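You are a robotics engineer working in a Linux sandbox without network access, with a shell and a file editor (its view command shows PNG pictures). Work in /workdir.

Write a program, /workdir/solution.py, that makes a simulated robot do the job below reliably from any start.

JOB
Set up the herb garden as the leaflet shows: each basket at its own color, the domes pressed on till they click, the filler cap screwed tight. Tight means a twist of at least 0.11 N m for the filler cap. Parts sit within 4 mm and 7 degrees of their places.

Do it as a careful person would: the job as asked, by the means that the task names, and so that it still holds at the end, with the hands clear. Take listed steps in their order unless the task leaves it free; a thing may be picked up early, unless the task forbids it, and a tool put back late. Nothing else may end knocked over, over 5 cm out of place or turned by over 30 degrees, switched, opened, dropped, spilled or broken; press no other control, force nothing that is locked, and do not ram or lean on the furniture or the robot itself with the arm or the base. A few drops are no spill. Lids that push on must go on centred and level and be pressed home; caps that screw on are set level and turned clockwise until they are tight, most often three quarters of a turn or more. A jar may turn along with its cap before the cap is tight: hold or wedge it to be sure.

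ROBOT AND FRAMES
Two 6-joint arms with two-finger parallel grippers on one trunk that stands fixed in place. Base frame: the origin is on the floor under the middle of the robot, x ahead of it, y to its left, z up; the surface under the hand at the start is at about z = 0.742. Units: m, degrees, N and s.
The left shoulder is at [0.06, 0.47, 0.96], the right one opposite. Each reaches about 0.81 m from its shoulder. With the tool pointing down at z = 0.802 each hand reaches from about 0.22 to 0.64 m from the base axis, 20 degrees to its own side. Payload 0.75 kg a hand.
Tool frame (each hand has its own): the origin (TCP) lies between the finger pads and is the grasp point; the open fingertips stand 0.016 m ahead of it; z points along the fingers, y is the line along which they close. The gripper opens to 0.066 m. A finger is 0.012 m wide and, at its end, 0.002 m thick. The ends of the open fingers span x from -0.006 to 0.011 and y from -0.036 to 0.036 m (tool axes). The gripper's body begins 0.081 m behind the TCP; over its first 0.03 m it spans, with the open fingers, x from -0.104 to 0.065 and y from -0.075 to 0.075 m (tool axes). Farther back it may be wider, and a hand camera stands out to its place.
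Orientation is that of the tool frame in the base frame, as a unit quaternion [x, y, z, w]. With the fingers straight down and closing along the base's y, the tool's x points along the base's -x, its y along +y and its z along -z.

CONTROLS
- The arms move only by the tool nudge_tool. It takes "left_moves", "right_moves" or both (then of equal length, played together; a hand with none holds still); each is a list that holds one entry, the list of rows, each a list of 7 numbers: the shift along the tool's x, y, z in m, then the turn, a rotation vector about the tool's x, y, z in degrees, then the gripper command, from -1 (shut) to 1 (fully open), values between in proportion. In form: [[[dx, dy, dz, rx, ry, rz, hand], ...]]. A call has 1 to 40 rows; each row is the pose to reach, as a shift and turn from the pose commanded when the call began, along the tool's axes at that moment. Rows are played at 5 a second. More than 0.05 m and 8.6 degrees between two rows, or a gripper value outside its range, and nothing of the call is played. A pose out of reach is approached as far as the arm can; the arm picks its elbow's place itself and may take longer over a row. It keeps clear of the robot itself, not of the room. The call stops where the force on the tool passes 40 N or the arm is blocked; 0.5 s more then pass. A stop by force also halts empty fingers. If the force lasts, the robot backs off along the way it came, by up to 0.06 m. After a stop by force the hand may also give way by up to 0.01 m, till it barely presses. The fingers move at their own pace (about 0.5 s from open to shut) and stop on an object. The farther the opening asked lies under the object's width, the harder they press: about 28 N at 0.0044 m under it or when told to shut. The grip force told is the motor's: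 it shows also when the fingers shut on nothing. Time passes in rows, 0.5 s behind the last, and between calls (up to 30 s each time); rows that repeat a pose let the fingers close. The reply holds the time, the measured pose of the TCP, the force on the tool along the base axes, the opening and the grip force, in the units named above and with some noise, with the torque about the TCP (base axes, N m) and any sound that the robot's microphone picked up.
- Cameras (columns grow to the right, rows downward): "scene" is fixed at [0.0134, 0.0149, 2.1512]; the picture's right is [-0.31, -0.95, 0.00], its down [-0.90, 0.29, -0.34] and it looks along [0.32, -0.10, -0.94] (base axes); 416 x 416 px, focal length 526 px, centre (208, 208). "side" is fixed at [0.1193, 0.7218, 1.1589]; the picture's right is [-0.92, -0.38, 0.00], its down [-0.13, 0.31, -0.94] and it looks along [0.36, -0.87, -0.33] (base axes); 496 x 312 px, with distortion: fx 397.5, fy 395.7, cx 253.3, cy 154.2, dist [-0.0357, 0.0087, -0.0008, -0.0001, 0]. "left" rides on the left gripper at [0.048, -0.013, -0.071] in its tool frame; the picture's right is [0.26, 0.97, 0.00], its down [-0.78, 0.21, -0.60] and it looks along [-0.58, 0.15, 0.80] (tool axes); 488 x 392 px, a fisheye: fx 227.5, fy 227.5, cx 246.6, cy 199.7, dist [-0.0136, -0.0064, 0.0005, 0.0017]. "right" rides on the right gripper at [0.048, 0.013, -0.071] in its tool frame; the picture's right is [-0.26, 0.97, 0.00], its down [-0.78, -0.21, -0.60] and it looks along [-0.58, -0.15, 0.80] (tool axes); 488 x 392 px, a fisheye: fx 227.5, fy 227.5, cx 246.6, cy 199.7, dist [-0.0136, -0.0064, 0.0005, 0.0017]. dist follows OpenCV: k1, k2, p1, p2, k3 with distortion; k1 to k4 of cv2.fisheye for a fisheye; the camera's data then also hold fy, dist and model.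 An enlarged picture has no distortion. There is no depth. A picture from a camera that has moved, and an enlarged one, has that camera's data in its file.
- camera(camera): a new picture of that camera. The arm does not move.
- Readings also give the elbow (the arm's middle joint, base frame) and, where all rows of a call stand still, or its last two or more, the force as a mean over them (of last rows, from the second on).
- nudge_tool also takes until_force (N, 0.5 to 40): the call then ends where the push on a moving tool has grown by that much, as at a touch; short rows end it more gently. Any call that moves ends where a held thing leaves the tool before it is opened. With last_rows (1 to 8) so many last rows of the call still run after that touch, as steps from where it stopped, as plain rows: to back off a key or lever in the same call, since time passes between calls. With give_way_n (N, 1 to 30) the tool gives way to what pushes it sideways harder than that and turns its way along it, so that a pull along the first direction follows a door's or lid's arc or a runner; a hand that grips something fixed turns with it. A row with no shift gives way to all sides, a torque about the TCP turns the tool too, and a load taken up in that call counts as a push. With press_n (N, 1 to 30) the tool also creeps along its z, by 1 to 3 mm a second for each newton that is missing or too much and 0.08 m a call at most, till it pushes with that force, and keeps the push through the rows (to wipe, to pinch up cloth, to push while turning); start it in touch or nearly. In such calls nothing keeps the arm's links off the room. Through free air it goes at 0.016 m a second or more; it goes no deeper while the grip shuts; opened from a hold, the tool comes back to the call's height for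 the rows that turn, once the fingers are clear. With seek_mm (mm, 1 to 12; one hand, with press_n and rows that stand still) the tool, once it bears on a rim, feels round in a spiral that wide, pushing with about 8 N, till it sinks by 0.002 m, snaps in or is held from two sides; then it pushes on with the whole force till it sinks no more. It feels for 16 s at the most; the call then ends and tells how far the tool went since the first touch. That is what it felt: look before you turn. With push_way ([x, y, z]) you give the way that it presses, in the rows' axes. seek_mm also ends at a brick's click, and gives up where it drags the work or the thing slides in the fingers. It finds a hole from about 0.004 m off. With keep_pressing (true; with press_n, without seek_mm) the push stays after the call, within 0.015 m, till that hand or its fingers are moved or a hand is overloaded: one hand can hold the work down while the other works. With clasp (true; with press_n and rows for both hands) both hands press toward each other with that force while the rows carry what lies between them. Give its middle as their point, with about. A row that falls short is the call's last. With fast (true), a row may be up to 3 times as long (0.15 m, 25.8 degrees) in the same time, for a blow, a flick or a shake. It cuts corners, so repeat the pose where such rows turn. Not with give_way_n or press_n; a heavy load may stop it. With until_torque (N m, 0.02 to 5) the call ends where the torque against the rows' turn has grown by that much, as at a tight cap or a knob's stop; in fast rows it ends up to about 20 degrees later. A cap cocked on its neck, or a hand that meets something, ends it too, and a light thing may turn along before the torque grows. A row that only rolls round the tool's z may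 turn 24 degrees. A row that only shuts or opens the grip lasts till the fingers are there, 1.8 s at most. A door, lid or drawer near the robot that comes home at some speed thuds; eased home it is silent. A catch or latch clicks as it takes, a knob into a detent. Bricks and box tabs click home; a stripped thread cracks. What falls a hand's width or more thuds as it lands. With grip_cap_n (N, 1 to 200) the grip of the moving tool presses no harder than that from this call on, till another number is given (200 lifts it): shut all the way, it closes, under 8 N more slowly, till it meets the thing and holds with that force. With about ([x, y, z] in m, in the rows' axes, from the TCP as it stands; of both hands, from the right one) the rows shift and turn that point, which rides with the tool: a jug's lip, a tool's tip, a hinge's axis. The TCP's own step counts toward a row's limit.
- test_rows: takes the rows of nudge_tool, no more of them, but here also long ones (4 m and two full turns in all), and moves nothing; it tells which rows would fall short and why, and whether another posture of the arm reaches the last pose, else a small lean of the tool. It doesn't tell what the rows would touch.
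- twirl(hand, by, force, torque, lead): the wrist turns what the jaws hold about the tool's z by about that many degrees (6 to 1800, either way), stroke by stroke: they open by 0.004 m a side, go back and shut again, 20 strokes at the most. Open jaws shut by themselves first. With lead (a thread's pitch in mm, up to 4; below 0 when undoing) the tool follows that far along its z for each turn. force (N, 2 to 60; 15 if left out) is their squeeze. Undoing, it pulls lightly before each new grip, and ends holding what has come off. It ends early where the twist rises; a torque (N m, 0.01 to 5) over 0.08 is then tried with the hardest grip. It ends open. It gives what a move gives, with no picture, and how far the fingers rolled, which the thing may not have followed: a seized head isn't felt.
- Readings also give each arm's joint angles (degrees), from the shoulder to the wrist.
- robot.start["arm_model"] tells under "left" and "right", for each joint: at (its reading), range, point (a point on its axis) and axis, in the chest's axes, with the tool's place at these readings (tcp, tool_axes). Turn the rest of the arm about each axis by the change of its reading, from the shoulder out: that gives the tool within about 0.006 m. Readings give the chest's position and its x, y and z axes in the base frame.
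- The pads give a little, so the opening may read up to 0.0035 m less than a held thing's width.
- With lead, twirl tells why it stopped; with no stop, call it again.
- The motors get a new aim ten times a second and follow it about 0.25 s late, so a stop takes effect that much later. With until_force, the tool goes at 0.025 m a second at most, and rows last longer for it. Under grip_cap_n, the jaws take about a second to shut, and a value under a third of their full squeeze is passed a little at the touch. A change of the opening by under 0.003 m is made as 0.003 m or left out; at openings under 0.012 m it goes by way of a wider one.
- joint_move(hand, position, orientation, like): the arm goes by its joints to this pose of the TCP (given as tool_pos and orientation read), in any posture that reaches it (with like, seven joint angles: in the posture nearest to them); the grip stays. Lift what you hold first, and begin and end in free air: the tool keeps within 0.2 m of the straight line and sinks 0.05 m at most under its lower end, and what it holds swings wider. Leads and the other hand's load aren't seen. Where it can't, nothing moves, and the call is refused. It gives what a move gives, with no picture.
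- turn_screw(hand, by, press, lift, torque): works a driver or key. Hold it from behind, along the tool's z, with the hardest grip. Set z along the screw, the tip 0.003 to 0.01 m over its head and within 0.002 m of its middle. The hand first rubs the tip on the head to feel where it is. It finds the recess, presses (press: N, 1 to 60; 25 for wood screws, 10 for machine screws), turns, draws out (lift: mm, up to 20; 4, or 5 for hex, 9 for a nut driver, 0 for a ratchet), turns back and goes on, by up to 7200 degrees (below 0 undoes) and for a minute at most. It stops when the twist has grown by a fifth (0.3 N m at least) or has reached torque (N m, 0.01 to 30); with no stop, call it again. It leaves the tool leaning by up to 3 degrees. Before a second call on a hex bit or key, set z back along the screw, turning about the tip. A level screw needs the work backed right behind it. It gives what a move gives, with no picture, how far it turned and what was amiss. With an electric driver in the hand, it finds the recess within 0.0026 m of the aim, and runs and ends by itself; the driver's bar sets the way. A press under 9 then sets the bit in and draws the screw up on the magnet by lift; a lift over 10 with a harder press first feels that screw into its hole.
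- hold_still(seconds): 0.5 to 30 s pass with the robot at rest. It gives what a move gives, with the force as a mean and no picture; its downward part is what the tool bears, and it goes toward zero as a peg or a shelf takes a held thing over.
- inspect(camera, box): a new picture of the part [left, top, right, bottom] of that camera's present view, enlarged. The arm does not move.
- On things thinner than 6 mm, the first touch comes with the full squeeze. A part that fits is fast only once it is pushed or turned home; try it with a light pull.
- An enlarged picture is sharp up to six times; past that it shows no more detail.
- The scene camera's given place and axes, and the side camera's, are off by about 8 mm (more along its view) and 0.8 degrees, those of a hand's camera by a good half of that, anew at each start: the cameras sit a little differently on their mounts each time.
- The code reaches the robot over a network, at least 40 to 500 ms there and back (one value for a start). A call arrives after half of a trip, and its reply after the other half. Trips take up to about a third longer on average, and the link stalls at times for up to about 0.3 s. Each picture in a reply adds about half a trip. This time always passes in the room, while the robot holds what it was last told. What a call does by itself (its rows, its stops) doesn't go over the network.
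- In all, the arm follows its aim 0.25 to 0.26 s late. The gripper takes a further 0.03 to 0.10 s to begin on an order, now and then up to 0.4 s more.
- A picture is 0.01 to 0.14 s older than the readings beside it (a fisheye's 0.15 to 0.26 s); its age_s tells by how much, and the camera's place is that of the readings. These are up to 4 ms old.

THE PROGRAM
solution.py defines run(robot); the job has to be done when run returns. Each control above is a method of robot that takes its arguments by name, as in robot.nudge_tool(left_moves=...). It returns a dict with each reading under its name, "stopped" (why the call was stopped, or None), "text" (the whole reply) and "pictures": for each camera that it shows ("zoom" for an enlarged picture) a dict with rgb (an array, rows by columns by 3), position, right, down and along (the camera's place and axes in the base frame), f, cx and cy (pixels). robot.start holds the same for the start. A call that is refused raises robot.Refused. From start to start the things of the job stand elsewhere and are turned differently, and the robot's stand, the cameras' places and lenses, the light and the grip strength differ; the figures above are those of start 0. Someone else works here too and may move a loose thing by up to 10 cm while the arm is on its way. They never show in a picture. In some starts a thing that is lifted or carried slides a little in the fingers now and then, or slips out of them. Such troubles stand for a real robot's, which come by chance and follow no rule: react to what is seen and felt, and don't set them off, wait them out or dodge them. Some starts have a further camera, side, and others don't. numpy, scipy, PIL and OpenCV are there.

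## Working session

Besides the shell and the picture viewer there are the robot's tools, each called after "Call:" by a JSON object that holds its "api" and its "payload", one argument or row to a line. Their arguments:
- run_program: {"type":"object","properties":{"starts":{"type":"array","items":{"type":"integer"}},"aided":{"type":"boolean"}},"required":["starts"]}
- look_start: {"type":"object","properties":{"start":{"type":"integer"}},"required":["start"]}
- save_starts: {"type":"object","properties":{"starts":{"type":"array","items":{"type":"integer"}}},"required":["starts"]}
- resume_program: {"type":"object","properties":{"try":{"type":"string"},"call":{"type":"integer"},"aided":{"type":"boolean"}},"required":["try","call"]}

Start 0 reads:
t: 0.0
left_tool_pos: [0.3461, 0.0665, 0.9646]
left_orientation: [0.002, 1.0, 0.008, -0.005]
left_wrist_force: [-0.1, 0.9, -0.2]
left_torque: [-0.04, 0.0, 0.01]
left_grip_width: 0.0659
left_grasp_force: 0.0
left_joint angles: [54.7, 29.5, 0.0, 65.8, 0.0, 85.8, 54.4]
left_elbow: [0.175, 0.307, 1.192]
right_tool_pos: [0.3344, -0.2501, 1.0809]
right_orientation: [-0.001, 1.0, -0.004, -0.006]
right_wrist_force: [-0.8, 0.4, -0.2]
right_torque: [0.01, -0.06, 0.02]
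right_grip_width: 0.0659
right_grasp_force: 0.1
right_joint angles: [38.7, -0.8, 0.0, 87.0, 0.1, 94.7, 38.5]
right_elbow: [0.103, -0.4351, 1.2607]
chest position: [-0.0002, 0.0001, 0.96]
chest axes: [[1.0, -0.0002, 0.0], [0.0002, 1.0, 0.0], [0.0, 0.0, 1.0]]
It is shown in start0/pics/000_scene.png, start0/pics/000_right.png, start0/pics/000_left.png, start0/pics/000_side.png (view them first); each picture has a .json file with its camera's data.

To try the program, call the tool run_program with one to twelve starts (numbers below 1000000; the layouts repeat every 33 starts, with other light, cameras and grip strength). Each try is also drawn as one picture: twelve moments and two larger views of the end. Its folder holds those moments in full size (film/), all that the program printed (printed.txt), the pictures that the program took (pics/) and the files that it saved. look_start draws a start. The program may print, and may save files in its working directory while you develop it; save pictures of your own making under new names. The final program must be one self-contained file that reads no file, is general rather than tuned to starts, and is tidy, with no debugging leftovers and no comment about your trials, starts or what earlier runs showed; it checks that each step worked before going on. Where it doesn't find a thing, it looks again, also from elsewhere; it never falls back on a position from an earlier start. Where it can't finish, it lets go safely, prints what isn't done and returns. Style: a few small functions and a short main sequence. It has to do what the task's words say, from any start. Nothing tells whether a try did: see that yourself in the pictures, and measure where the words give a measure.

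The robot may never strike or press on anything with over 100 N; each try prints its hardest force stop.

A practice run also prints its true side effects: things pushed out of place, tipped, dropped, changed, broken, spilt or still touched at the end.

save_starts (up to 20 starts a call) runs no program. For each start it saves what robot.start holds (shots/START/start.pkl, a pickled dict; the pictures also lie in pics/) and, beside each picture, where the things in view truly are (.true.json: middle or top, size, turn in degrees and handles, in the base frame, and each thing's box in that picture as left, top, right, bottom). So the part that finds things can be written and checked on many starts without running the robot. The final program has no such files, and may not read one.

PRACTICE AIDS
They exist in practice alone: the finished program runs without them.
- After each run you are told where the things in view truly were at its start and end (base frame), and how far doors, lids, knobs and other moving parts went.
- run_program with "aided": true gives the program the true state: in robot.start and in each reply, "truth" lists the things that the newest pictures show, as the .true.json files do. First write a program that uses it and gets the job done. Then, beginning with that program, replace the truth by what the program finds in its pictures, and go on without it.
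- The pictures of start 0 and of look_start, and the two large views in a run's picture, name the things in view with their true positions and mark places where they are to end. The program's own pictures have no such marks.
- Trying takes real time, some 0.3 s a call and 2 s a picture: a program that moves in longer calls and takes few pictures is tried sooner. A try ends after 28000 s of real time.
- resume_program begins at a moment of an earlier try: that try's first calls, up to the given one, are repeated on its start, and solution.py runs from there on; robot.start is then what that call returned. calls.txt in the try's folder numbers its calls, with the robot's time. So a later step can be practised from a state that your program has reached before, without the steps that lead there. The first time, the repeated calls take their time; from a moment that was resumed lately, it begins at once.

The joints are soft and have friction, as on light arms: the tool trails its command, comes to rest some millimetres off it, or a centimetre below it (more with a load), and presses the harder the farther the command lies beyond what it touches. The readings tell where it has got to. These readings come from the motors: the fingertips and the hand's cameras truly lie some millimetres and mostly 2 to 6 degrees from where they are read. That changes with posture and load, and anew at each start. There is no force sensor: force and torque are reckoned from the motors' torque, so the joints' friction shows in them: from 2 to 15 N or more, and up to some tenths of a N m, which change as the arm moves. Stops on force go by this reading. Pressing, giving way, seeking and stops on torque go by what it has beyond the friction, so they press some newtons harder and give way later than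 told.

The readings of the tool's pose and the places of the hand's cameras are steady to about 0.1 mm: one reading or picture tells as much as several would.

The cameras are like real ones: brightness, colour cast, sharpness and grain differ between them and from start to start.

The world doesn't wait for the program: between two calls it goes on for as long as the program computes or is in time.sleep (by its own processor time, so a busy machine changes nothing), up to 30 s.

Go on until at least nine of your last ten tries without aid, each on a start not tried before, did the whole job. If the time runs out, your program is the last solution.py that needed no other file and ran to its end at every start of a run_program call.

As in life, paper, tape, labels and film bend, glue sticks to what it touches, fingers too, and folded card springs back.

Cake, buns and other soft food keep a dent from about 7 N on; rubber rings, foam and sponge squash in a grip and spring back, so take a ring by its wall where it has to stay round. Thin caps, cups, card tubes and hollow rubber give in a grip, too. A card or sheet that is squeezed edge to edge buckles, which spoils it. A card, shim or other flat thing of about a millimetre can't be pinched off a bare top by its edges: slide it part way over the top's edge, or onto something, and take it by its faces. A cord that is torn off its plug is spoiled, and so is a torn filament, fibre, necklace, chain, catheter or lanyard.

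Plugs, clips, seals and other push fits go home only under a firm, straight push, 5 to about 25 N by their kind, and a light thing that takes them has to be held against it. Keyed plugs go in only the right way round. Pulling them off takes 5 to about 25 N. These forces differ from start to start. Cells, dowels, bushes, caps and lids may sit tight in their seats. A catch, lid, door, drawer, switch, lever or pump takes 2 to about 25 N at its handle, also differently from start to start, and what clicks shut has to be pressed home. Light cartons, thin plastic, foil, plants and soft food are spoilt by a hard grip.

```bash
cd /workdir && ls -laR . | head -60 && for f in start0/pics/*.json; do echo $f; cat $f; echo; done; nproc; free -g; python3 -c "import cv2, scipy, numpy; print(cv2.__version__, scipy.__version__, numpy.__version__)"
```

```text
.:
total 16
drwxr-xr-x  4 agent agent 4096 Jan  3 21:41 .
drwxr-xr-x 22 root  root  4096 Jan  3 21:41 ..
drwxr-xr-x  2 agent agent 4096 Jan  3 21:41 pics
drwxr-xr-x  3 agent agent 4096 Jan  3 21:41 start0

./pics:
total 8
drwxr-xr-x 2 agent agent 4096 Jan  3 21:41 .
drwxr-xr-x 4 agent agent 4096 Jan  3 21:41 ..

./start0:
total 12
drwxr-xr-x 3 agent agent 4096 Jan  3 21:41 .
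drwxr-xr-x 4 agent agent 4096 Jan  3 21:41 ..
drwxr-xr-x 2 agent agent 4096 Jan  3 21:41 pics

./start0/pics:
total 1108
drwxr-xr-x 2 agent agent   4096 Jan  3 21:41 .
drwxr-xr-x 3 agent agent   4096 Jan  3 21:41 ..
-rw-r--r-- 1 agent agent    275 Jan  1  1970 000_left.json
-rw-r--r-- 1 agent agent 322292 Jan  1  1970 000_left.png
-rw-r--r-- 1 agent agent    277 Jan  1  1970 000_right.json
-rw-r--r-- 1 agent agent 278214 Jan  1  1970 000_right.png
-rw-r--r-- 1 agent agent    198 Jan  1  1970 000_scene.json
-rw-r--r-- 1 agent agent 253515 Jan  1  1970 000_scene.png
-rw-r--r-- 1 agent agent    278 Jan  1  1970 000_side.json
-rw-r--r-- 1 agent agent 250593 Jan  1  1970 000_side.png
start0/pics/000_left.json
{"position": [0.2975, 0.0525, 1.0356], "right": [-0.2525, 0.9675, 0.0151], "down": [0.7821, 0.1949, 0.5919], "along": [0.5697, 0.1612, -0.8058], "f": 227.5, "cx": 246.6, "cy": 199.7, "fy": 227.5, "dist": [-0.0136, -0.0064, 0.0005, 0.0017], "model": "fisheye", "age_s": 0.181}
start0/pics/000_right.json
{"position": [0.2878, -0.2388, 1.1533], "right": [0.2539, 0.9671, -0.014], "down": [0.7834, -0.1971, 0.5895], "along": [0.5673, -0.1607, -0.8078], "f": 227.5, "cx": 246.6, "cy": 199.7, "fy": 227.5, "dist": [-0.0136, -0.0064, 0.0005, 0.0017], "model": "fisheye", "age_s": 0.233}
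start0/pics/000_scene.json
{"position": [0.0134, 0.0149, 2.1512], "right": [-0.3093, -0.951, 0.0], "down": [-0.8955, 0.2913, -0.3364], "along": [0.3199, -0.1041, -0.9417], "f": 526.1, "cx": 208.0, "cy": 208.0, "age_s": 0.114}
start0/pics/000_side.json
{"position": [0.1193, 0.7218, 1.1589], "right": [-0.9244, -0.3814, 0.0], "down": [-0.1274, 0.3087, -0.9426], "along": [0.3595, -0.8713, -0.334], "f": 397.5, "cx": 253.3, "cy": 154.2, "fy": 395.7, "dist": [-0.0357, 0.0087, -0.0008, -0.0001, 0], "model": "radial", "age_s": 0.092}
2
               total        used        free      shared  buff/cache   available
Mem:               3           0           3           0           0           3
Swap:              0           0           0
4.12.0 1.16.1 2.3.5
```

View /workdir/start0/pics/000_scene.png

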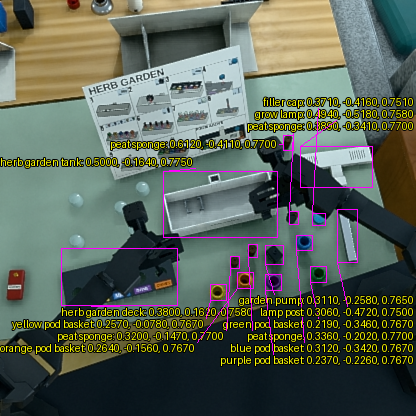

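View /workdir/start0/pics/000_right.png

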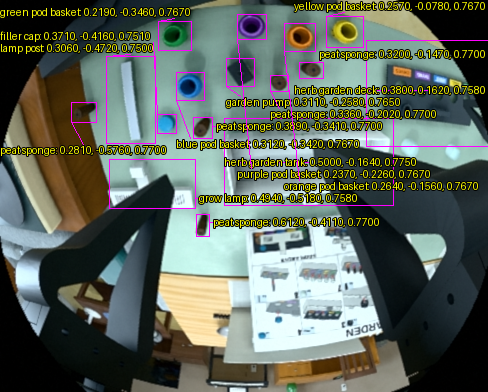

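View /workdir/start0/pics/000_left.png

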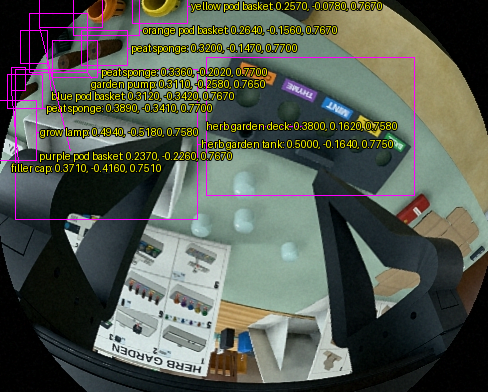

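View /workdir/start0/pics/000_side.png

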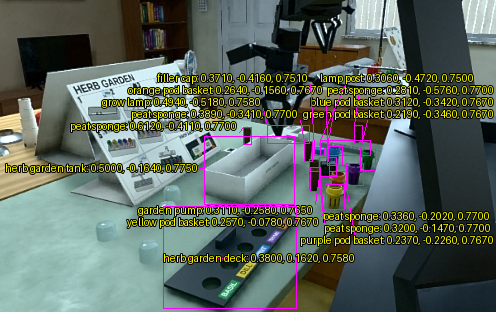

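Call:
{"api": "save_starts", "payload": {
  "starts": [0,1,2,3,4,5,6,7,8,9,10,11,12,13,14,15,16,17,18,19]
}}

```text
shots/0: start.pkl, pics/000_scene.true.json, pics/000_right.true.json, pics/000_left.true.json, pics/000_side.true.json
shots/1: start.pkl, pics/000_scene.true.json, pics/000_right.true.json, pics/000_left.true.json, pics/000_side.true.json
shots/2: start.pkl, pics/000_scene.true.json, pics/000_right.true.json, pics/000_left.true.json, pics/000_side.true.json
shots/3: start.pkl, pics/000_scene.true.json, pics/000_right.true.json, pics/000_left.true.json, pics/000_side.true.json
shots/4: start.pkl, pics/000_scene.true.json, pics/000_right.true.json, pics/000_left.true.json, pics/000_side.true.json
shots/5: start.pkl, pics/000_scene.true.json, pics/000_right.true.json, pics/000_left.true.json, pics/000_side.true.json
shots/6: start.pkl, pics/000_scene.true.json, pics/000_right.true.json, pics/000_left.true.json, pics/000_side.true.json
shots/7: start.pkl, pics/000_scene.true.json, pics/000_right.true.json, pics/000_left.true.json, pics/000_side.true.json
shots/8: start.pkl, pics/000_scene.true.json, pics/000_right.true.json, pics/000_left.true.json, pics/000_side.true.json
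shots/9: start.pkl, pics/000_scene.true.json, pics/000_right.true.json, pics/000_left.true.json, pics/000_side.true.json
shots/10: start.pkl, pics/000_scene.true.json, pics/000_right.true.json, pics/000_left.true.json, pics/000_side.true.json
shots/11: start.pkl, pics/000_scene.true.json, pics/000_right.true.json, pics/000_left.true.json, pics/000_side.true.json
shots/12: start.pkl, pics/000_scene.true.json, pics/000_right.true.json, pics/000_left.true.json, pics/000_side.true.json
shots/13: start.pkl, pics/000_scene.true.json, pics/000_right.true.json, pics/000_left.true.json, pics/000_side.true.json
shots/14: start.pkl, pics/000_scene.true.json, pics/000_right.true.json, pics/000_left.true.json, pics/000_side.true.json
shots/15: start.pkl, pics/000_scene.true.json, pics/000_right.true.json, pics/000_left.true.json, pics/000_side.true.json
shots/16: start.pkl, pics/000_scene.true.json, pics/000_right.true.json, pics/000_left.true.json, pics/000_side.true.json
shots/17: start.pkl, pics/000_scene.true.json, pics/000_right.true.json, pics/000_left.true.json, pics/000_side.true.json
shots/18: start.pkl, pics/000_scene.true.json, pics/000_right.true.json, pics/000_left.true.json, pics/000_side.true.json
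shots/19: start.pkl, pics/000_scene.true.json, pics/000_right.true.json, pics/000_left.true.json, pics/000_side.true.json
```

```bash
cd /workdir && ls shots/0 shots/0/pics && python3 -c "
import pickle, json
s=pickle.load(open('shots/0/start.pkl','rb'))
for k,v in s.items():
    if k=='pictures':
        for c,p in v.items():
            print(c,{a:(b if a!='rgb' else b.shape) for a,b in p.items()})
    else: print(k,':',v)
"; cat shots/0/pics/000_scene.true.json; echo; cat shots/0/pics/000_left.true.json
```

```text
shots/0:
pics
start.pkl

shots/0/pics:
000_left.json
000_left.png
000_left.true.json
000_right.json
000_right.png
000_right.true.json
000_scene.json
000_scene.png
000_scene.true.json
000_side.json
000_side.png
000_side.true.json
stopped : None
text : t: 0.0
left_tool_pos: [0.3461, 0.0665, 0.9646]
left_orientation: [0.002, 1.0, 0.008, -0.005]
left_wrist_force: [-0.1, 0.9, -0.2]
left_torque: [-0.04, 0.0, 0.01]
left_grip_width: 0.0659
left_grasp_force: 0.0
left_joint angles: [54.7, 29.5, 0.0, 65.8, 0.0, 85.8, 54.4]
left_elbow: [0.175, 0.307, 1.192]
right_tool_pos: [0.3344, -0.2501, 1.0809]
right_orientation: [-0.001, 1.0, -0.004, -0.006]
right_wrist_force: [-0.8, 0.4, -0.2]
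right_torque: [0.01, -0.06, 0.02]
right_grip_width: 0.0659
right_grasp_force: 0.1
right_joint angles: [38.7, -0.8, 0.0, 87.0, 0.1, 94.7, 38.5]
right_elbow: [0.103, -0.4351, 1.2607]
chest position: [-0.0002, 0.0001, 0.96]
chest axes: [[1.0, -0.0002, 0.0], [0.0002, 1.0, 0.0], [0.0, 0.0, 1.0]]
t : 0.0
left_tool_pos : [0.3461, 0.0665, 0.9646]
left_orientation : [0.002, 1.0, 0.008, -0.005]
left_wrist_force : [-0.1, 0.9, -0.2]
left_torque : [-0.04, 0.0, 0.01]
left_grip_width : 0.0659
left_grasp_force : 0.0
left_joint angles : [54.7, 29.5, 0.0, 65.8, 0.0, 85.8, 54.4]
left_elbow : [0.175, 0.307, 1.192]
right_tool_pos : [0.3344, -0.2501, 1.0809]
right_orientation : [-0.001, 1.0, -0.004, -0.006]
right_wrist_force : [-0.8, 0.4, -0.2]
right_torque : [0.01, -0.06, 0.02]
right_grip_width : 0.0659
right_grasp_force : 0.1
right_joint angles : [38.7, -0.8, 0.0, 87.0, 0.1, 94.7, 38.5]
right_elbow : [0.103, -0.4351, 1.2607]
chest position : [-0.0002, 0.0001, 0.96]
chest axes : [[1.0, -0.0002, 0.0], [0.0002, 1.0, 0.0], [0.0, 0.0, 1.0]]
scene {'position': array([0.0134, 0.0149, 2.1512]), 'right': array([-0.3093, -0.951 ,  0.    ]), 'down': array([-0.8955,  0.2913, -0.3364]), 'along': array([ 0.3199, -0.1041, -0.9417]), 'f': 526.1, 'cx': 208.0, 'cy': 208.0, 'age_s': 0.114, 'rgb': (416, 416, 3)}
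right {'position': array([ 0.2878, -0.2388,  1.1533]), 'right': array([ 0.2539,  0.9671, -0.014 ]), 'down': array([ 0.7834, -0.1971,  0.5895]), 'along': array([ 0.5673, -0.1607, -0.8078]), 'f': 227.5, 'cx': 246.6, 'cy': 199.7, 'fy': 227.5, 'dist': array([-0.0136, -0.0064,  0.0005,  0.0017]), 'model': 'fisheye', 'age_s': 0.233, 'rgb': (392, 488, 3)}
left {'position': array([0.2975, 0.0525, 1.0356]), 'right': array([-0.2525,  0.9675,  0.0151]), 'down': array([0.7821, 0.1949, 0.5919]), 'along': array([ 0.5697,  0.1612, -0.8058]), 'f': 227.5, 'cx': 246.6, 'cy': 199.7, 'fy': 227.5, 'dist': array([-0.0136, -0.0064,  0.0005,  0.0017]), 'model': 'fisheye', 'age_s': 0.181, 'rgb': (392, 488, 3)}
side {'position': array([0.1193, 0.7218, 1.1589]), 'right': array([-0.9244, -0.3814,  0.    ]), 'down': array([-0.1274,  0.3087, -0.9426]), 'along': array([ 0.3595, -0.8713, -0.334 ]), 'f': 397.5, 'cx': 253.3, 'cy': 154.2, 'fy': 395.7, 'dist': array([-0.0357,  0.0087, -0.0008, -0.0001,  0.    ]), 'model': 'radial', 'age_s': 0.092, 'rgb': (312, 496, 3)}
arm_model : {'left': {'at': [54.67, 29.46, 0.0, 65.81, 0.01, 85.79, 54.41], 'range': [[-175.0, 175.0], [-104.0, 70.0], [0.0, 0.0], [2.0, 178.0], [-175.0, 175.0], [-105.0, 126.0], [-175.0, 175.0]], 'point': [[0.06, 0.47, -0.0481], [0.06, 0.47, 0.0], [0.06, 0.47, 0.0], [0.1753, 0.3073, 0.2319], [0.2905, 0.1449, 0.2136], [0.348, 0.0636, 0.2044], [0.3469, 0.0652, 0.0997]], 'axis': [[0.0, 0.0, -1.0], [0.8159, 0.5782, 0.0], [0.0, 0.0, 0.0], [0.8159, 0.5782, 0.0], [-0.5758, 0.8124, 0.0917], [0.8159, 0.5783, -0.0002], [0.0108, -0.0149, 0.9998]], 'slides': [False, False, False, False, False, False, False], 'tcp': [0.346, 0.0666, 0.0047], 'tool_axes': [[-0.9999, 0.0037, 0.01], [0.0038, 0.9999, 0.0149], [-0.01, 0.0149, -0.9998]]}, 'right': {'at': [38.66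, -0.77, 0.0, 86.97, 0.07, 94.74, 38.53], 'range': [[-175.0, 175.0], [-104.0, 70.0], [0.0, 0.0], [2.0, 178.0], [-175.0, 175.0], [-105.0, 126.0], [-175.0, 175.0]], 'point': [[0.06, -0.47, -0.048], [0.06, -0.47, 0.0], [0.06, -0.47, 0.0], [0.1033, -0.4353, 0.3008], [0.2592, -0.3106, 0.314], [0.3371, -0.2483, 0.3207], [0.3356, -0.2493, 0.2159]], 'axis': [[0.0, 0.0, 1.0], [-0.6247, 0.7808, 0.0], [0.0, 0.0, 0.0], [-0.6247, 0.7808, 0.0], [0.7791, 0.6234, 0.0663], [-0.6248, 0.7808, 0.0013], [-0.0136, -0.0093, -0.9999]], 'slides': [False, False, False, False, False, False, False], 'tcp': [0.3344, -0.2502, 0.1209], 'tool_axes': [[-0.9999, -0.0016, 0.0129], [-0.0017, 1.0, -0.0092], [-0.0128, -0.0093, -0.9999]]}}
{"time_s": 0.0, "things": [{"name": "herb garden tank", "centre": [0.5, -0.164, 0.775], "size": [0.3, 0.135, 0.066], "yaw": -95.0, "tilt": 0, "foot_top_z": [0.742, 0.808], "box": [163, 171, 277, 237]}, {"name": "garden pump", "centre": [0.311, -0.258, 0.765], "size": [0.04, 0.03, 0.046], "yaw": -159.0, "tilt": 0, "foot_top_z": [0.742, 0.788], "box": [265, 245, 283, 264]}, {"name": "herb garden deck", "centre": [0.38, 0.162, 0.758], "size": [0.3, 0.11, 0.031], "yaw": -94.0, "tilt": 0, "foot_top_z": [0.742, 0.773], "box": [61, 248, 177, 305]}, {"name": "green pod basket", "centre": [0.219, -0.346, 0.767], "size": [0.042, 0.04, 0.05], "yaw": -82.0, "tilt": 0, "foot_top_z": [0.742, 0.792], "box": [310, 266, 326, 282]}, {"name": "peat sponge", "centre": [0.336, -0.202, 0.77], "size": [0.024, 0.024, 0.056], "yaw": -164.0, "tilt": 0, "foot_top_z": [0.742, 0.798], "box": [248, 244, 257, 257]}, {"name": "yellow pod basket", "centre": [0.257, -0.078, 0.767], "size": [0.042, 0.04, 0.05], "yaw": -111.0, "tilt": 0, "foot_top_z": [0.742, 0.792], "box": [210, 284, 226, 300]}, {"name": "peat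 sponge", "centre": [0.32, -0.147, 0.77], "size": [0.024, 0.024, 0.056], "yaw": -79.0, "tilt": 0, "foot_top_z": [0.742, 0.798], "box": [230, 256, 239, 268]}, {"name": "blue pod basket", "centre": [0.312, -0.342, 0.767], "size": [0.042, 0.04, 0.05], "yaw": 9.0, "tilt": 0, "foot_top_z": [0.742, 0.792], "box": [296, 235, 312, 250]}, {"name": "peat sponge", "centre": [0.389, -0.341, 0.77], "size": [0.024, 0.024, 0.056], "yaw": 112.0, "tilt": 0, "foot_top_z": [0.742, 0.798], "box": [289, 211, 298, 224]}, {"name": "purple pod basket", "centre": [0.237, -0.226, 0.767], "size": [0.042, 0.04, 0.05], "yaw": -102.0, "tilt": 0, "foot_top_z": [0.742, 0.792], "box": [265, 274, 281, 290]}, {"name": "peat sponge", "centre": [0.281, -0.576, 0.77], "size": [0.024, 0.024, 0.056], "yaw": 72.0, "tilt": 0, "foot_top_z": [0.742, 0.798]}, {"name": "orange pod basket", "centre": [0.264, -0.156, 0.767], "size": [0.042, 0.04, 0.05], "yaw": -14.0, "tilt": 0, "foot_top_z": [0.742, 0.792], "box": [237, 272, 253, 288]}, {"name": "peat sponge", "centre": [0.612, -0.411, 0.77], "size": [0.024, 0.024, 0.056], "yaw": 19.0, "tilt": 0, "foot_top_z": [0.742, 0.798], "box": [283, 135, 293, 150]}, {"name": "lamp post", "centre": [0.306, -0.472, 0.75], "size": [0.022, 0.016, 0.16], "yaw": -102.0, "tilt": 90, "foot_top_z": [0.742, 0.758], "box": [337, 209, 357, 262]}, {"name": "grow lamp", "centre": [0.494, -0.518, 0.758], "size": [0.22, 0.117, 0.031], "yaw": 79.0, "tilt": 1, "foot_top_z": [0.742, 0.774], "box": [300, 146, 372, 187]}, {"name": "filler cap", "centre": [0.371, -0.416, 0.751], "size": [0.033, 0.033, 0.017], "yaw": 23.0, "tilt": 0, "foot_top_z": [0.742, 0.759], "box": [312, 213, 325, 225]}]}
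{"time_s": 0.0, "things": [{"name": "herb garden tank", "centre": [0.5, -0.164, 0.775], "size": [0.3, 0.135, 0.066], "yaw": -95.0, "tilt": 0, "foot_top_z": [0.742, 0.808], "box": [15, 69, 197, 219]}, {"name": "garden pump", "centre": [0.311, -0.258, 0.765], "size": [0.04, 0.03, 0.046], "yaw": -159.0, "tilt": 0, "foot_top_z": [0.742, 0.788], "box": [29, 13, 87, 72]}, {"name": "herb garden deck", "centre": [0.38, 0.162, 0.758], "size": [0.3, 0.11, 0.031], "yaw": -94.0, "tilt": 0, "foot_top_z": [0.742, 0.773], "box": [206, 57, 414, 195]}, {"name": "green pod basket", "centre": [0.219, -0.346, 0.767], "size": [0.042, 0.04, 0.05], "yaw": -82.0, "tilt": 0, "foot_top_z": [0.742, 0.792]}, {"name": "peat sponge", "centre": [0.336, -0.202, 0.77], "size": [0.024, 0.024, 0.056], "yaw": -164.0, "tilt": 0, "foot_top_z": [0.742, 0.798], "box": [52, 40, 97, 77]}, {"name": "yellow pod basket", "centre": [0.257, -0.078, 0.767], "size": [0.042, 0.04, 0.05], "yaw": -111.0, "tilt": 0, "foot_top_z": [0.742, 0.792], "box": [132, -21, 187, 23]}, {"name": "peat sponge", "centre": [0.32, -0.147, 0.77], "size": [0.024, 0.024, 0.056], "yaw": -79.0, "tilt": 0, "foot_top_z": [0.742, 0.798], "box": [81, 30, 127, 65]}, {"name": "blue pod basket", "centre": [0.312, -0.342, 0.767], "size": [0.042, 0.04, 0.05], "yaw": 9.0, "tilt": 0, "foot_top_z": [0.742, 0.792], "box": [20, 30, 47, 63]}, {"name": "peat sponge", "centre": [0.389, -0.341, 0.77], "size": [0.024, 0.024, 0.056], "yaw": 112.0, "tilt": 0, "foot_top_z": [0.742, 0.798], "box": [7, 74, 42, 108]}, {"name": "purple pod basket", "centre": [0.237, -0.226, 0.767], "size": [0.042, 0.04, 0.05], "yaw": -102.0, "tilt": 0, "foot_top_z": [0.742, 0.792], "box": [39, -23, 102, 27]}, {"name": "peat sponge", "centre": [0.281, -0.576, 0.77], "size": [0.024, 0.024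, 0.056], "yaw": 72.0, "tilt": 0, "foot_top_z": [0.742, 0.798]}, {"name": "orange pod basket", "centre": [0.264, -0.156, 0.767], "size": [0.042, 0.04, 0.05], "yaw": -14.0, "tilt": 0, "foot_top_z": [0.742, 0.792], "box": [73, -20, 139, 35]}, {"name": "peat sponge", "centre": [0.612, -0.411, 0.77], "size": [0.024, 0.024, 0.056], "yaw": 19.0, "tilt": 0, "foot_top_z": [0.742, 0.798]}, {"name": "lamp post", "centre": [0.306, -0.472, 0.75], "size": [0.022, 0.016, 0.16], "yaw": -102.0, "tilt": 90, "foot_top_z": [0.742, 0.758]}, {"name": "grow lamp", "centre": [0.494, -0.518, 0.758], "size": [0.22, 0.117, 0.031], "yaw": 79.0, "tilt": 1, "foot_top_z": [0.742, 0.774], "box": [-4, 100, 36, 160]}, {"name": "filler cap", "centre": [0.371, -0.416, 0.751], "size": [0.033, 0.033, 0.017], "yaw": 23.0, "tilt": 0, "foot_top_z": [0.742, 0.759], "box": [11, 67, 25, 90]}]}
```

```bash
cd /workdir && mkdir -p v && python3 -c "
import pickle, json, cv2, numpy as np
ims=[]
for i in range(20):
    s=pickle.load(open(f'shots/{i}/start.pkl','rb'))
    im=s['pictures']['scene']['rgb'][:,:,::-1].copy()
    print(i, list(s['pictures']), im.shape, s['pictures']['scene']['position'], s['pictures']['scene']['along'], s['pictures']['scene']['f'], s['chest position'], s['left_tool_pos'], s['right_tool_pos'])
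    im=cv2.resize(im,(500,500))
    cv2.putText(im,str(i),(5,25),0,0.9,(0,0,255),2)
    ims.append(im)
for k in range(0,20,6):
    a=ims[k:k+6]
    while len(a)<6: a.append(np.zeros_like(a[0]))
    cv2.imwrite(f'v/scenes{k}.png',np.vstack([np.hstack(a[:3]),np.hstack(a[3:])]))
"

```

```text
0 ['scene', 'right', 'left', 'side'] (416, 416, 3) [0.0134 0.0149 2.1512] [ 0.3199 -0.1041 -0.9417] 526.1 [-0.0002, 0.0001, 0.96] [0.3461, 0.0665, 0.9646] [0.3344, -0.2501, 1.0809]
1 ['scene', 'right', 'left', 'side'] (416, 416, 3) [ 0.6038 -0.0376  1.8037] [-0.2291  0.0454 -0.9723] 381.3 [-0.0002, 0.0001, 0.9601] [0.3185, 0.1532, 1.0376] [0.334, -0.1122, 1.0391]
2 ['scene', 'right', 'left', 'side'] (416, 416, 3) [-0.0105 -0.0046  2.1316] [ 0.2833 -0.0177 -0.9589] 571.5 [0.0001, 0.0, 0.9598] [0.3355, 0.1082, 1.0063] [0.3315, -0.1189, 1.0047]
3 ['scene', 'right', 'left', 'side'] (416, 416, 3) [0.6585 0.1169 1.7706] [-0.3159 -0.1748 -0.9326] 352.3 [0.0001, -0.0, 0.96] [0.2784, 0.0771, 1.0602] [0.3743, -0.1835, 1.0152]
4 ['scene', 'right', 'left', 'side'] (416, 416, 3) [0.2459 0.0246 1.8178] [ 0.194  -0.1242 -0.9731] 379.8 [-0.0, 0.0, 0.9599] [0.3385, 0.099, 1.0375] [0.404, -0.2829, 1.0661]
5 ['scene', 'right', 'left', 'side'] (416, 416, 3) [ 0.6643 -0.0999  1.877 ] [-0.1854  0.0568 -0.981 ] 429.8 [-0.0, 0.0001, 0.9601] [0.3094, 0.171, 1.0817] [0.3384, -0.0972, 0.9999]
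6 ['scene', 'right', 'left', 'side'] (416, 416, 3) [0.6255 0.0999 1.8335] [-0.2399 -0.1987 -0.9502] 397.8 [-0.0, 0.0, 0.9601] [0.286, 0.0354, 1.0606] [0.3412, -0.2411, 1.0266]
7 ['scene', 'right', 'left', 'side'] (416, 416, 3) [-0.1223  0.2171  2.1471] [ 0.3445 -0.1884 -0.9197] 444.7 [0.0001, 0.0, 0.96] [0.3234, 0.1419, 1.0412] [0.3351, -0.1086, 1.0061]
8 ['scene', 'right', 'left', 'side'] (416, 416, 3) [0.405  0.0413 1.8868] [ 0.0396 -0.0358 -0.9986] 352.3 [0.0, -0.0001, 0.96] [0.3046, 0.179, 1.0802] [0.3464, -0.0585, 1.0125]
9 ['scene', 'right', 'left', 'side'] (416, 416, 3) [ 0.2141 -0.0273  1.8347] [ 0.256  -0.167  -0.9521] 365.2 [0.0001, 0.0001, 0.9601] [0.3505, 0.0288, 0.9974] [0.3637, -0.3682, 1.0021]
10 ['scene', 'right', 'left', 'side'] (416, 416, 3) [0.023  0.0441 2.1374] [ 0.2852 -0.1379 -0.9485] 571.5 [0.0001, 0.0003, 0.96] [0.2851, 0.0439, 1.0439] [0.3953, -0.47, 1.0352]
11 ['scene', 'right', 'left', 'side'] (416, 416, 3) [0.6035 0.0511 1.8379] [-0.1794  0.0235 -0.9835] 370.5 [-0.0, -0.0, 0.9598] [0.395, 0.2745, 1.0331] [0.3492, -0.0472, 0.9882]
12 ['scene', 'right', 'left', 'side'] (416, 416, 3) [0.0752 0.2384 2.1305] [ 0.2022 -0.2845 -0.9371] 562.6 [0.0002, 0.0001, 0.96] [0.2762, 0.0832, 1.0654] [0.3765, -0.2667, 1.0044]
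13 ['scene', 'right', 'left', 'side'] (416, 416, 3) [ 0.7732 -0.2572  2.1511] [-0.2648  0.1073 -0.9583] 509.2 [-0.0, -0.0, 0.9598] [0.3419, 0.0854, 1.0311] [0.3187, -0.1522, 1.0484]
14 ['scene', 'right', 'left', 'side'] (416, 416, 3) [0.0463 0.1663 2.1214] [ 0.2291 -0.2117 -0.9501] 571.5 [0.0, -0.0, 0.9599] [0.3428, 0.0791, 0.9655] [0.499, -0.4703, 0.9588]
15 ['scene', 'right', 'left', 'side'] (416, 416, 3) [ 0.1617 -0.0342  1.8069] [ 0.2707  0.0841 -0.959 ] 318.3 [0.0001, -0.0, 0.9601] [0.4186, 0.2708, 1.0354] [0.3476, -0.052, 0.9968]
16 ['scene', 'right', 'left', 'side'] (416, 416, 3) [ 0.278  -0.29    2.1965] [ 0.1156  0.1194 -0.9861] 532.3 [-0.0002, 0.0, 0.96] [0.3501, 0.0371, 0.9853] [0.4195, -0.3038, 1.044]
17 ['scene', 'right', 'left', 'side'] (416, 416, 3) [ 0.526  -0.1251  2.2369] [-0.1049  0.0338 -0.9939] 529.2 [-0.0, 0.0, 0.9599] [0.2776, 0.076, 1.0732] [0.3058, -0.1771, 1.0871]
18 ['scene', 'right', 'left', 'side'] (416, 416, 3) [0.5094 0.0131 1.8781] [ 0.0071 -0.1005 -0.9949] 378.9 [0.0, 0.0, 0.96] [0.3448, 0.0669, 0.9656] [0.3527, -0.2743, 1.0959]
19 ['scene', 'right', 'left', 'side'] (416, 416, 3) [ 0.8322 -0.1833  2.1547] [-0.341   0.07   -0.9374] 496.4 [0.0001, 0.0001, 0.96] [0.2797, 0.069, 1.0439] [0.298, -0.1898, 1.0838]
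```

View /workdir/v/scenes0.png

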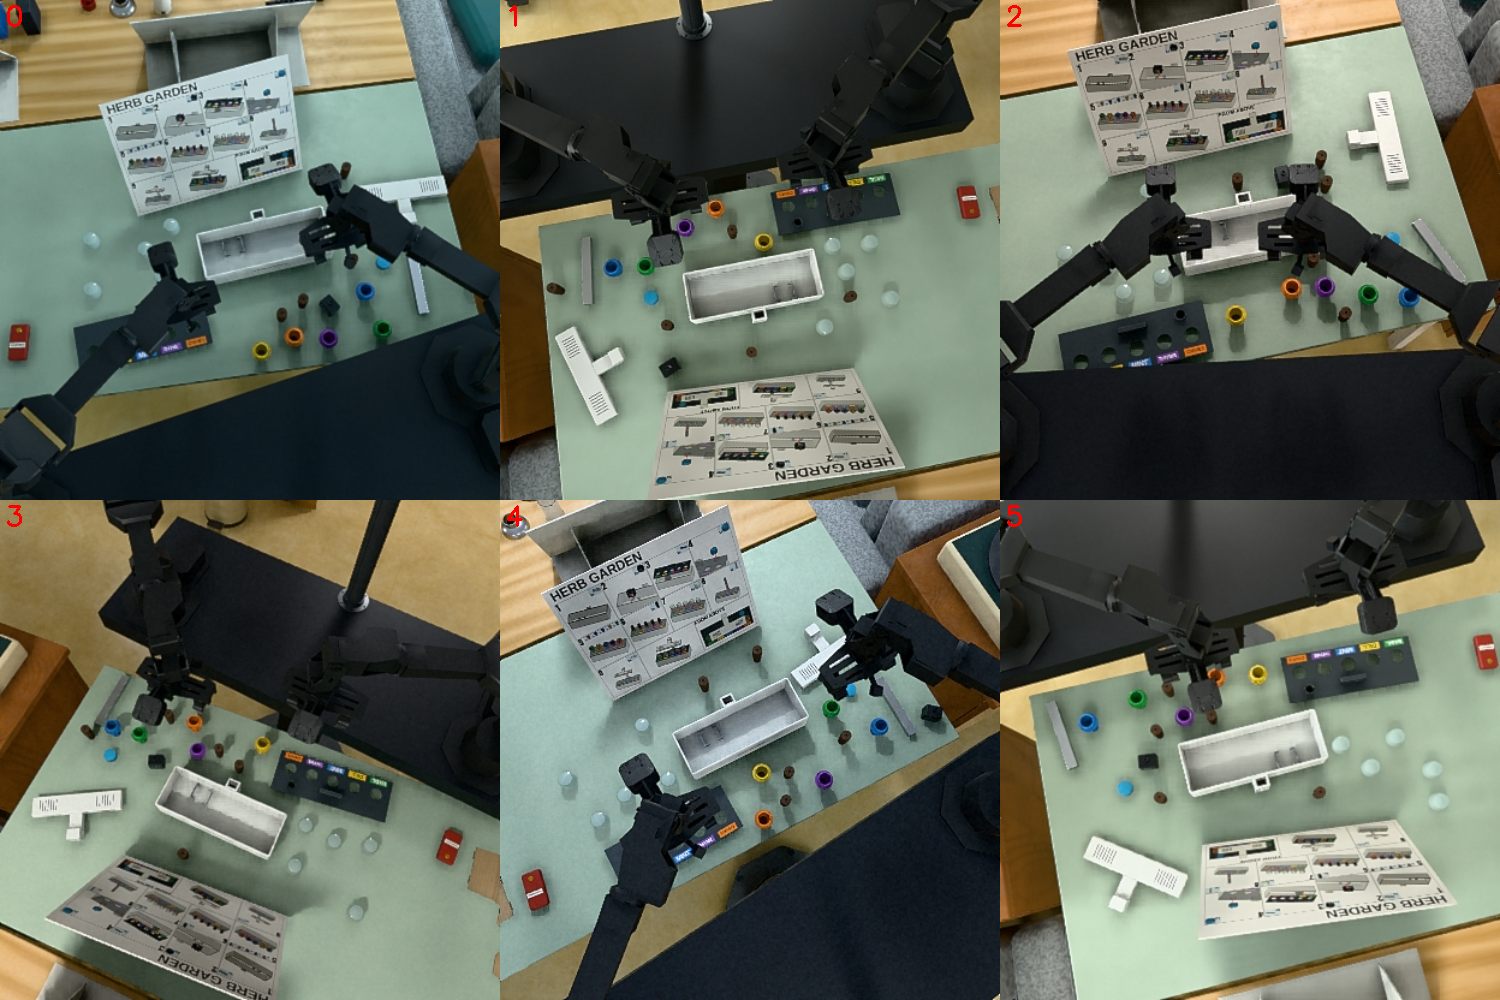

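View /workdir/v/scenes6.png

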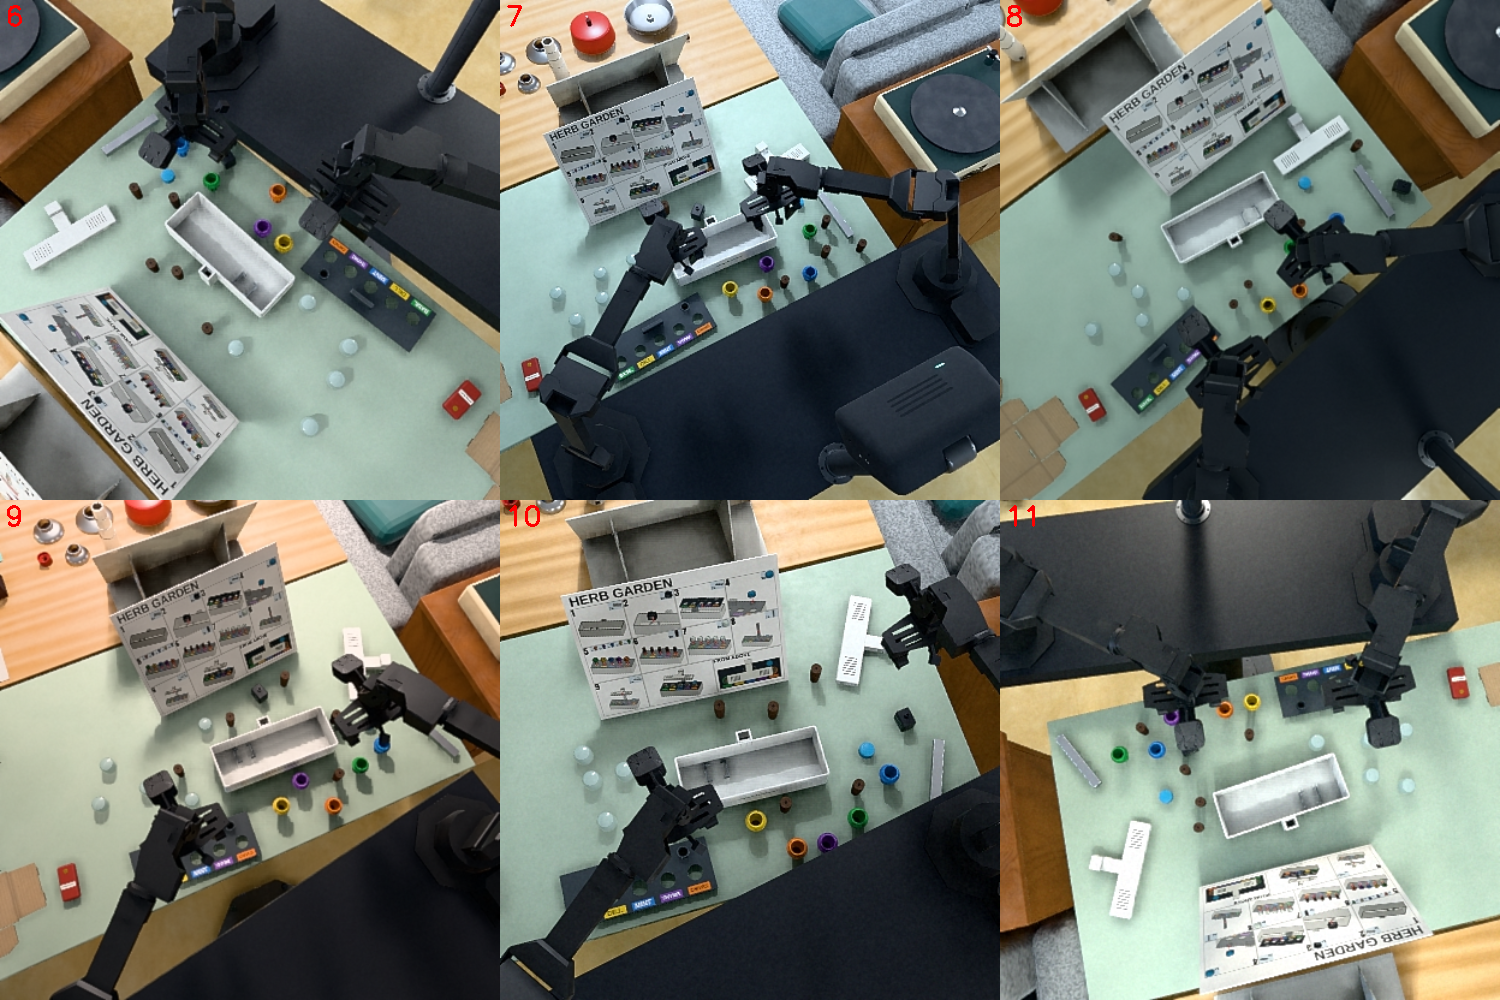

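View /workdir/v/scenes12.png

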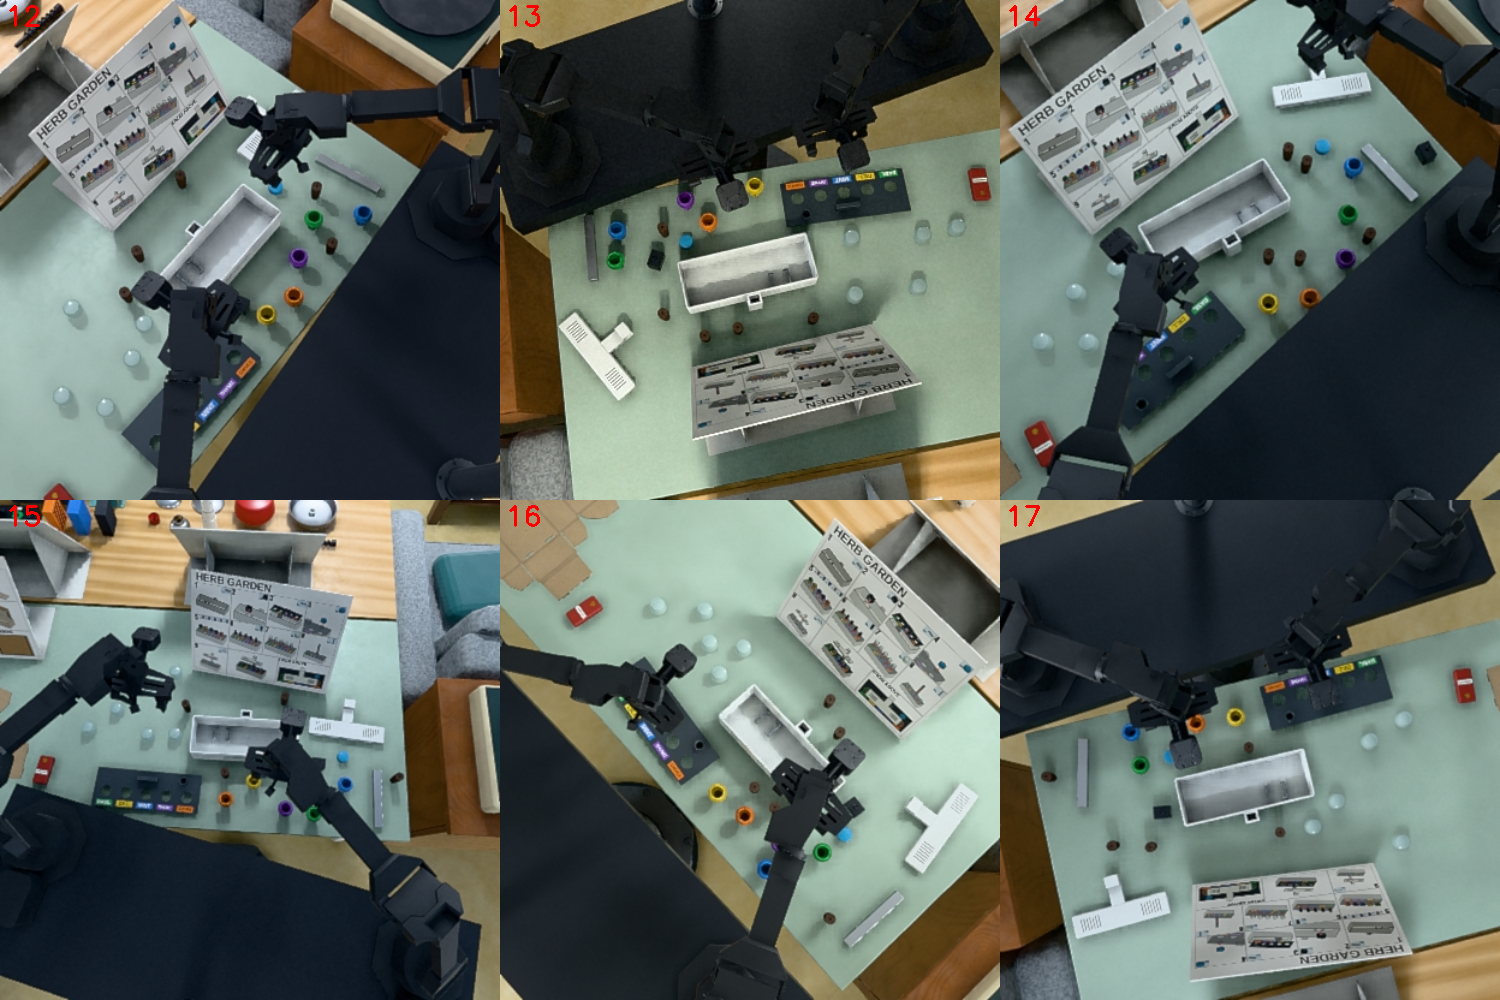

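Call:
{"api": "save_starts", "payload": {
  "starts": [20,21,22,23,24,25,26,27,28,29,30,31,32]
}}

```text
shots/20: start.pkl, pics/000_scene.true.json, pics/000_right.true.json, pics/000_left.true.json, pics/000_side.true.json
shots/21: start.pkl, pics/000_scene.true.json, pics/000_right.true.json, pics/000_left.true.json, pics/000_side.true.json
shots/22: start.pkl, pics/000_scene.true.json, pics/000_right.true.json, pics/000_left.true.json, pics/000_side.true.json
shots/23: start.pkl, pics/000_scene.true.json, pics/000_right.true.json, pics/000_left.true.json, pics/000_side.true.json
shots/24: start.pkl, pics/000_scene.true.json, pics/000_right.true.json, pics/000_left.true.json, pics/000_side.true.json
shots/25: start.pkl, pics/000_scene.true.json, pics/000_right.true.json, pics/000_left.true.json, pics/000_side.true.json
shots/26: start.pkl, pics/000_scene.true.json, pics/000_right.true.json, pics/000_left.true.json, pics/000_side.true.json
shots/27: start.pkl, pics/000_scene.true.json, pics/000_right.true.json, pics/000_left.true.json, pics/000_side.true.json
shots/28: start.pkl, pics/000_scene.true.json, pics/000_right.true.json, pics/000_left.true.json, pics/000_side.true.json
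shots/29: start.pkl, pics/000_scene.true.json, pics/000_right.true.json, pics/000_left.true.json, pics/000_side.true.json
shots/30: start.pkl, pics/000_scene.true.json, pics/000_right.true.json, pics/000_left.true.json, pics/000_side.true.json
shots/31: start.pkl, pics/000_scene.true.json, pics/000_right.true.json, pics/000_left.true.json, pics/000_side.true.json
shots/32: start.pkl, pics/000_scene.true.json, pics/000_right.true.json, pics/000_left.true.json, pics/000_side.true.json
```

```bash
cd /workdir && cat > solution.py <<'E'
import numpy as np, cv2, pickle
def run(robot):
    print([a for a in dir(robot) if not a.startswith('_')])
    print(robot.start.get('truth'))
    for i,(cam,box) in enumerate([('scene',[50,0,250,150]),('scene',[55,25,130,85]),('scene',[105,25,180,85]),('scene',[170,5,245,75]),('scene',[70,65,145,125]),('scene',[115,55,190,115]),('scene',[170,50,245,125]),('scene',[80,100,180,150])]):
        r=robot.inspect(camera=cam,box=box)
        p=r['pictures']['zoom']
        print(r['text'],{a:(b if a!='rgb' else b.shape) for a,b in p.items()})
E
```

```text
(no output)
```

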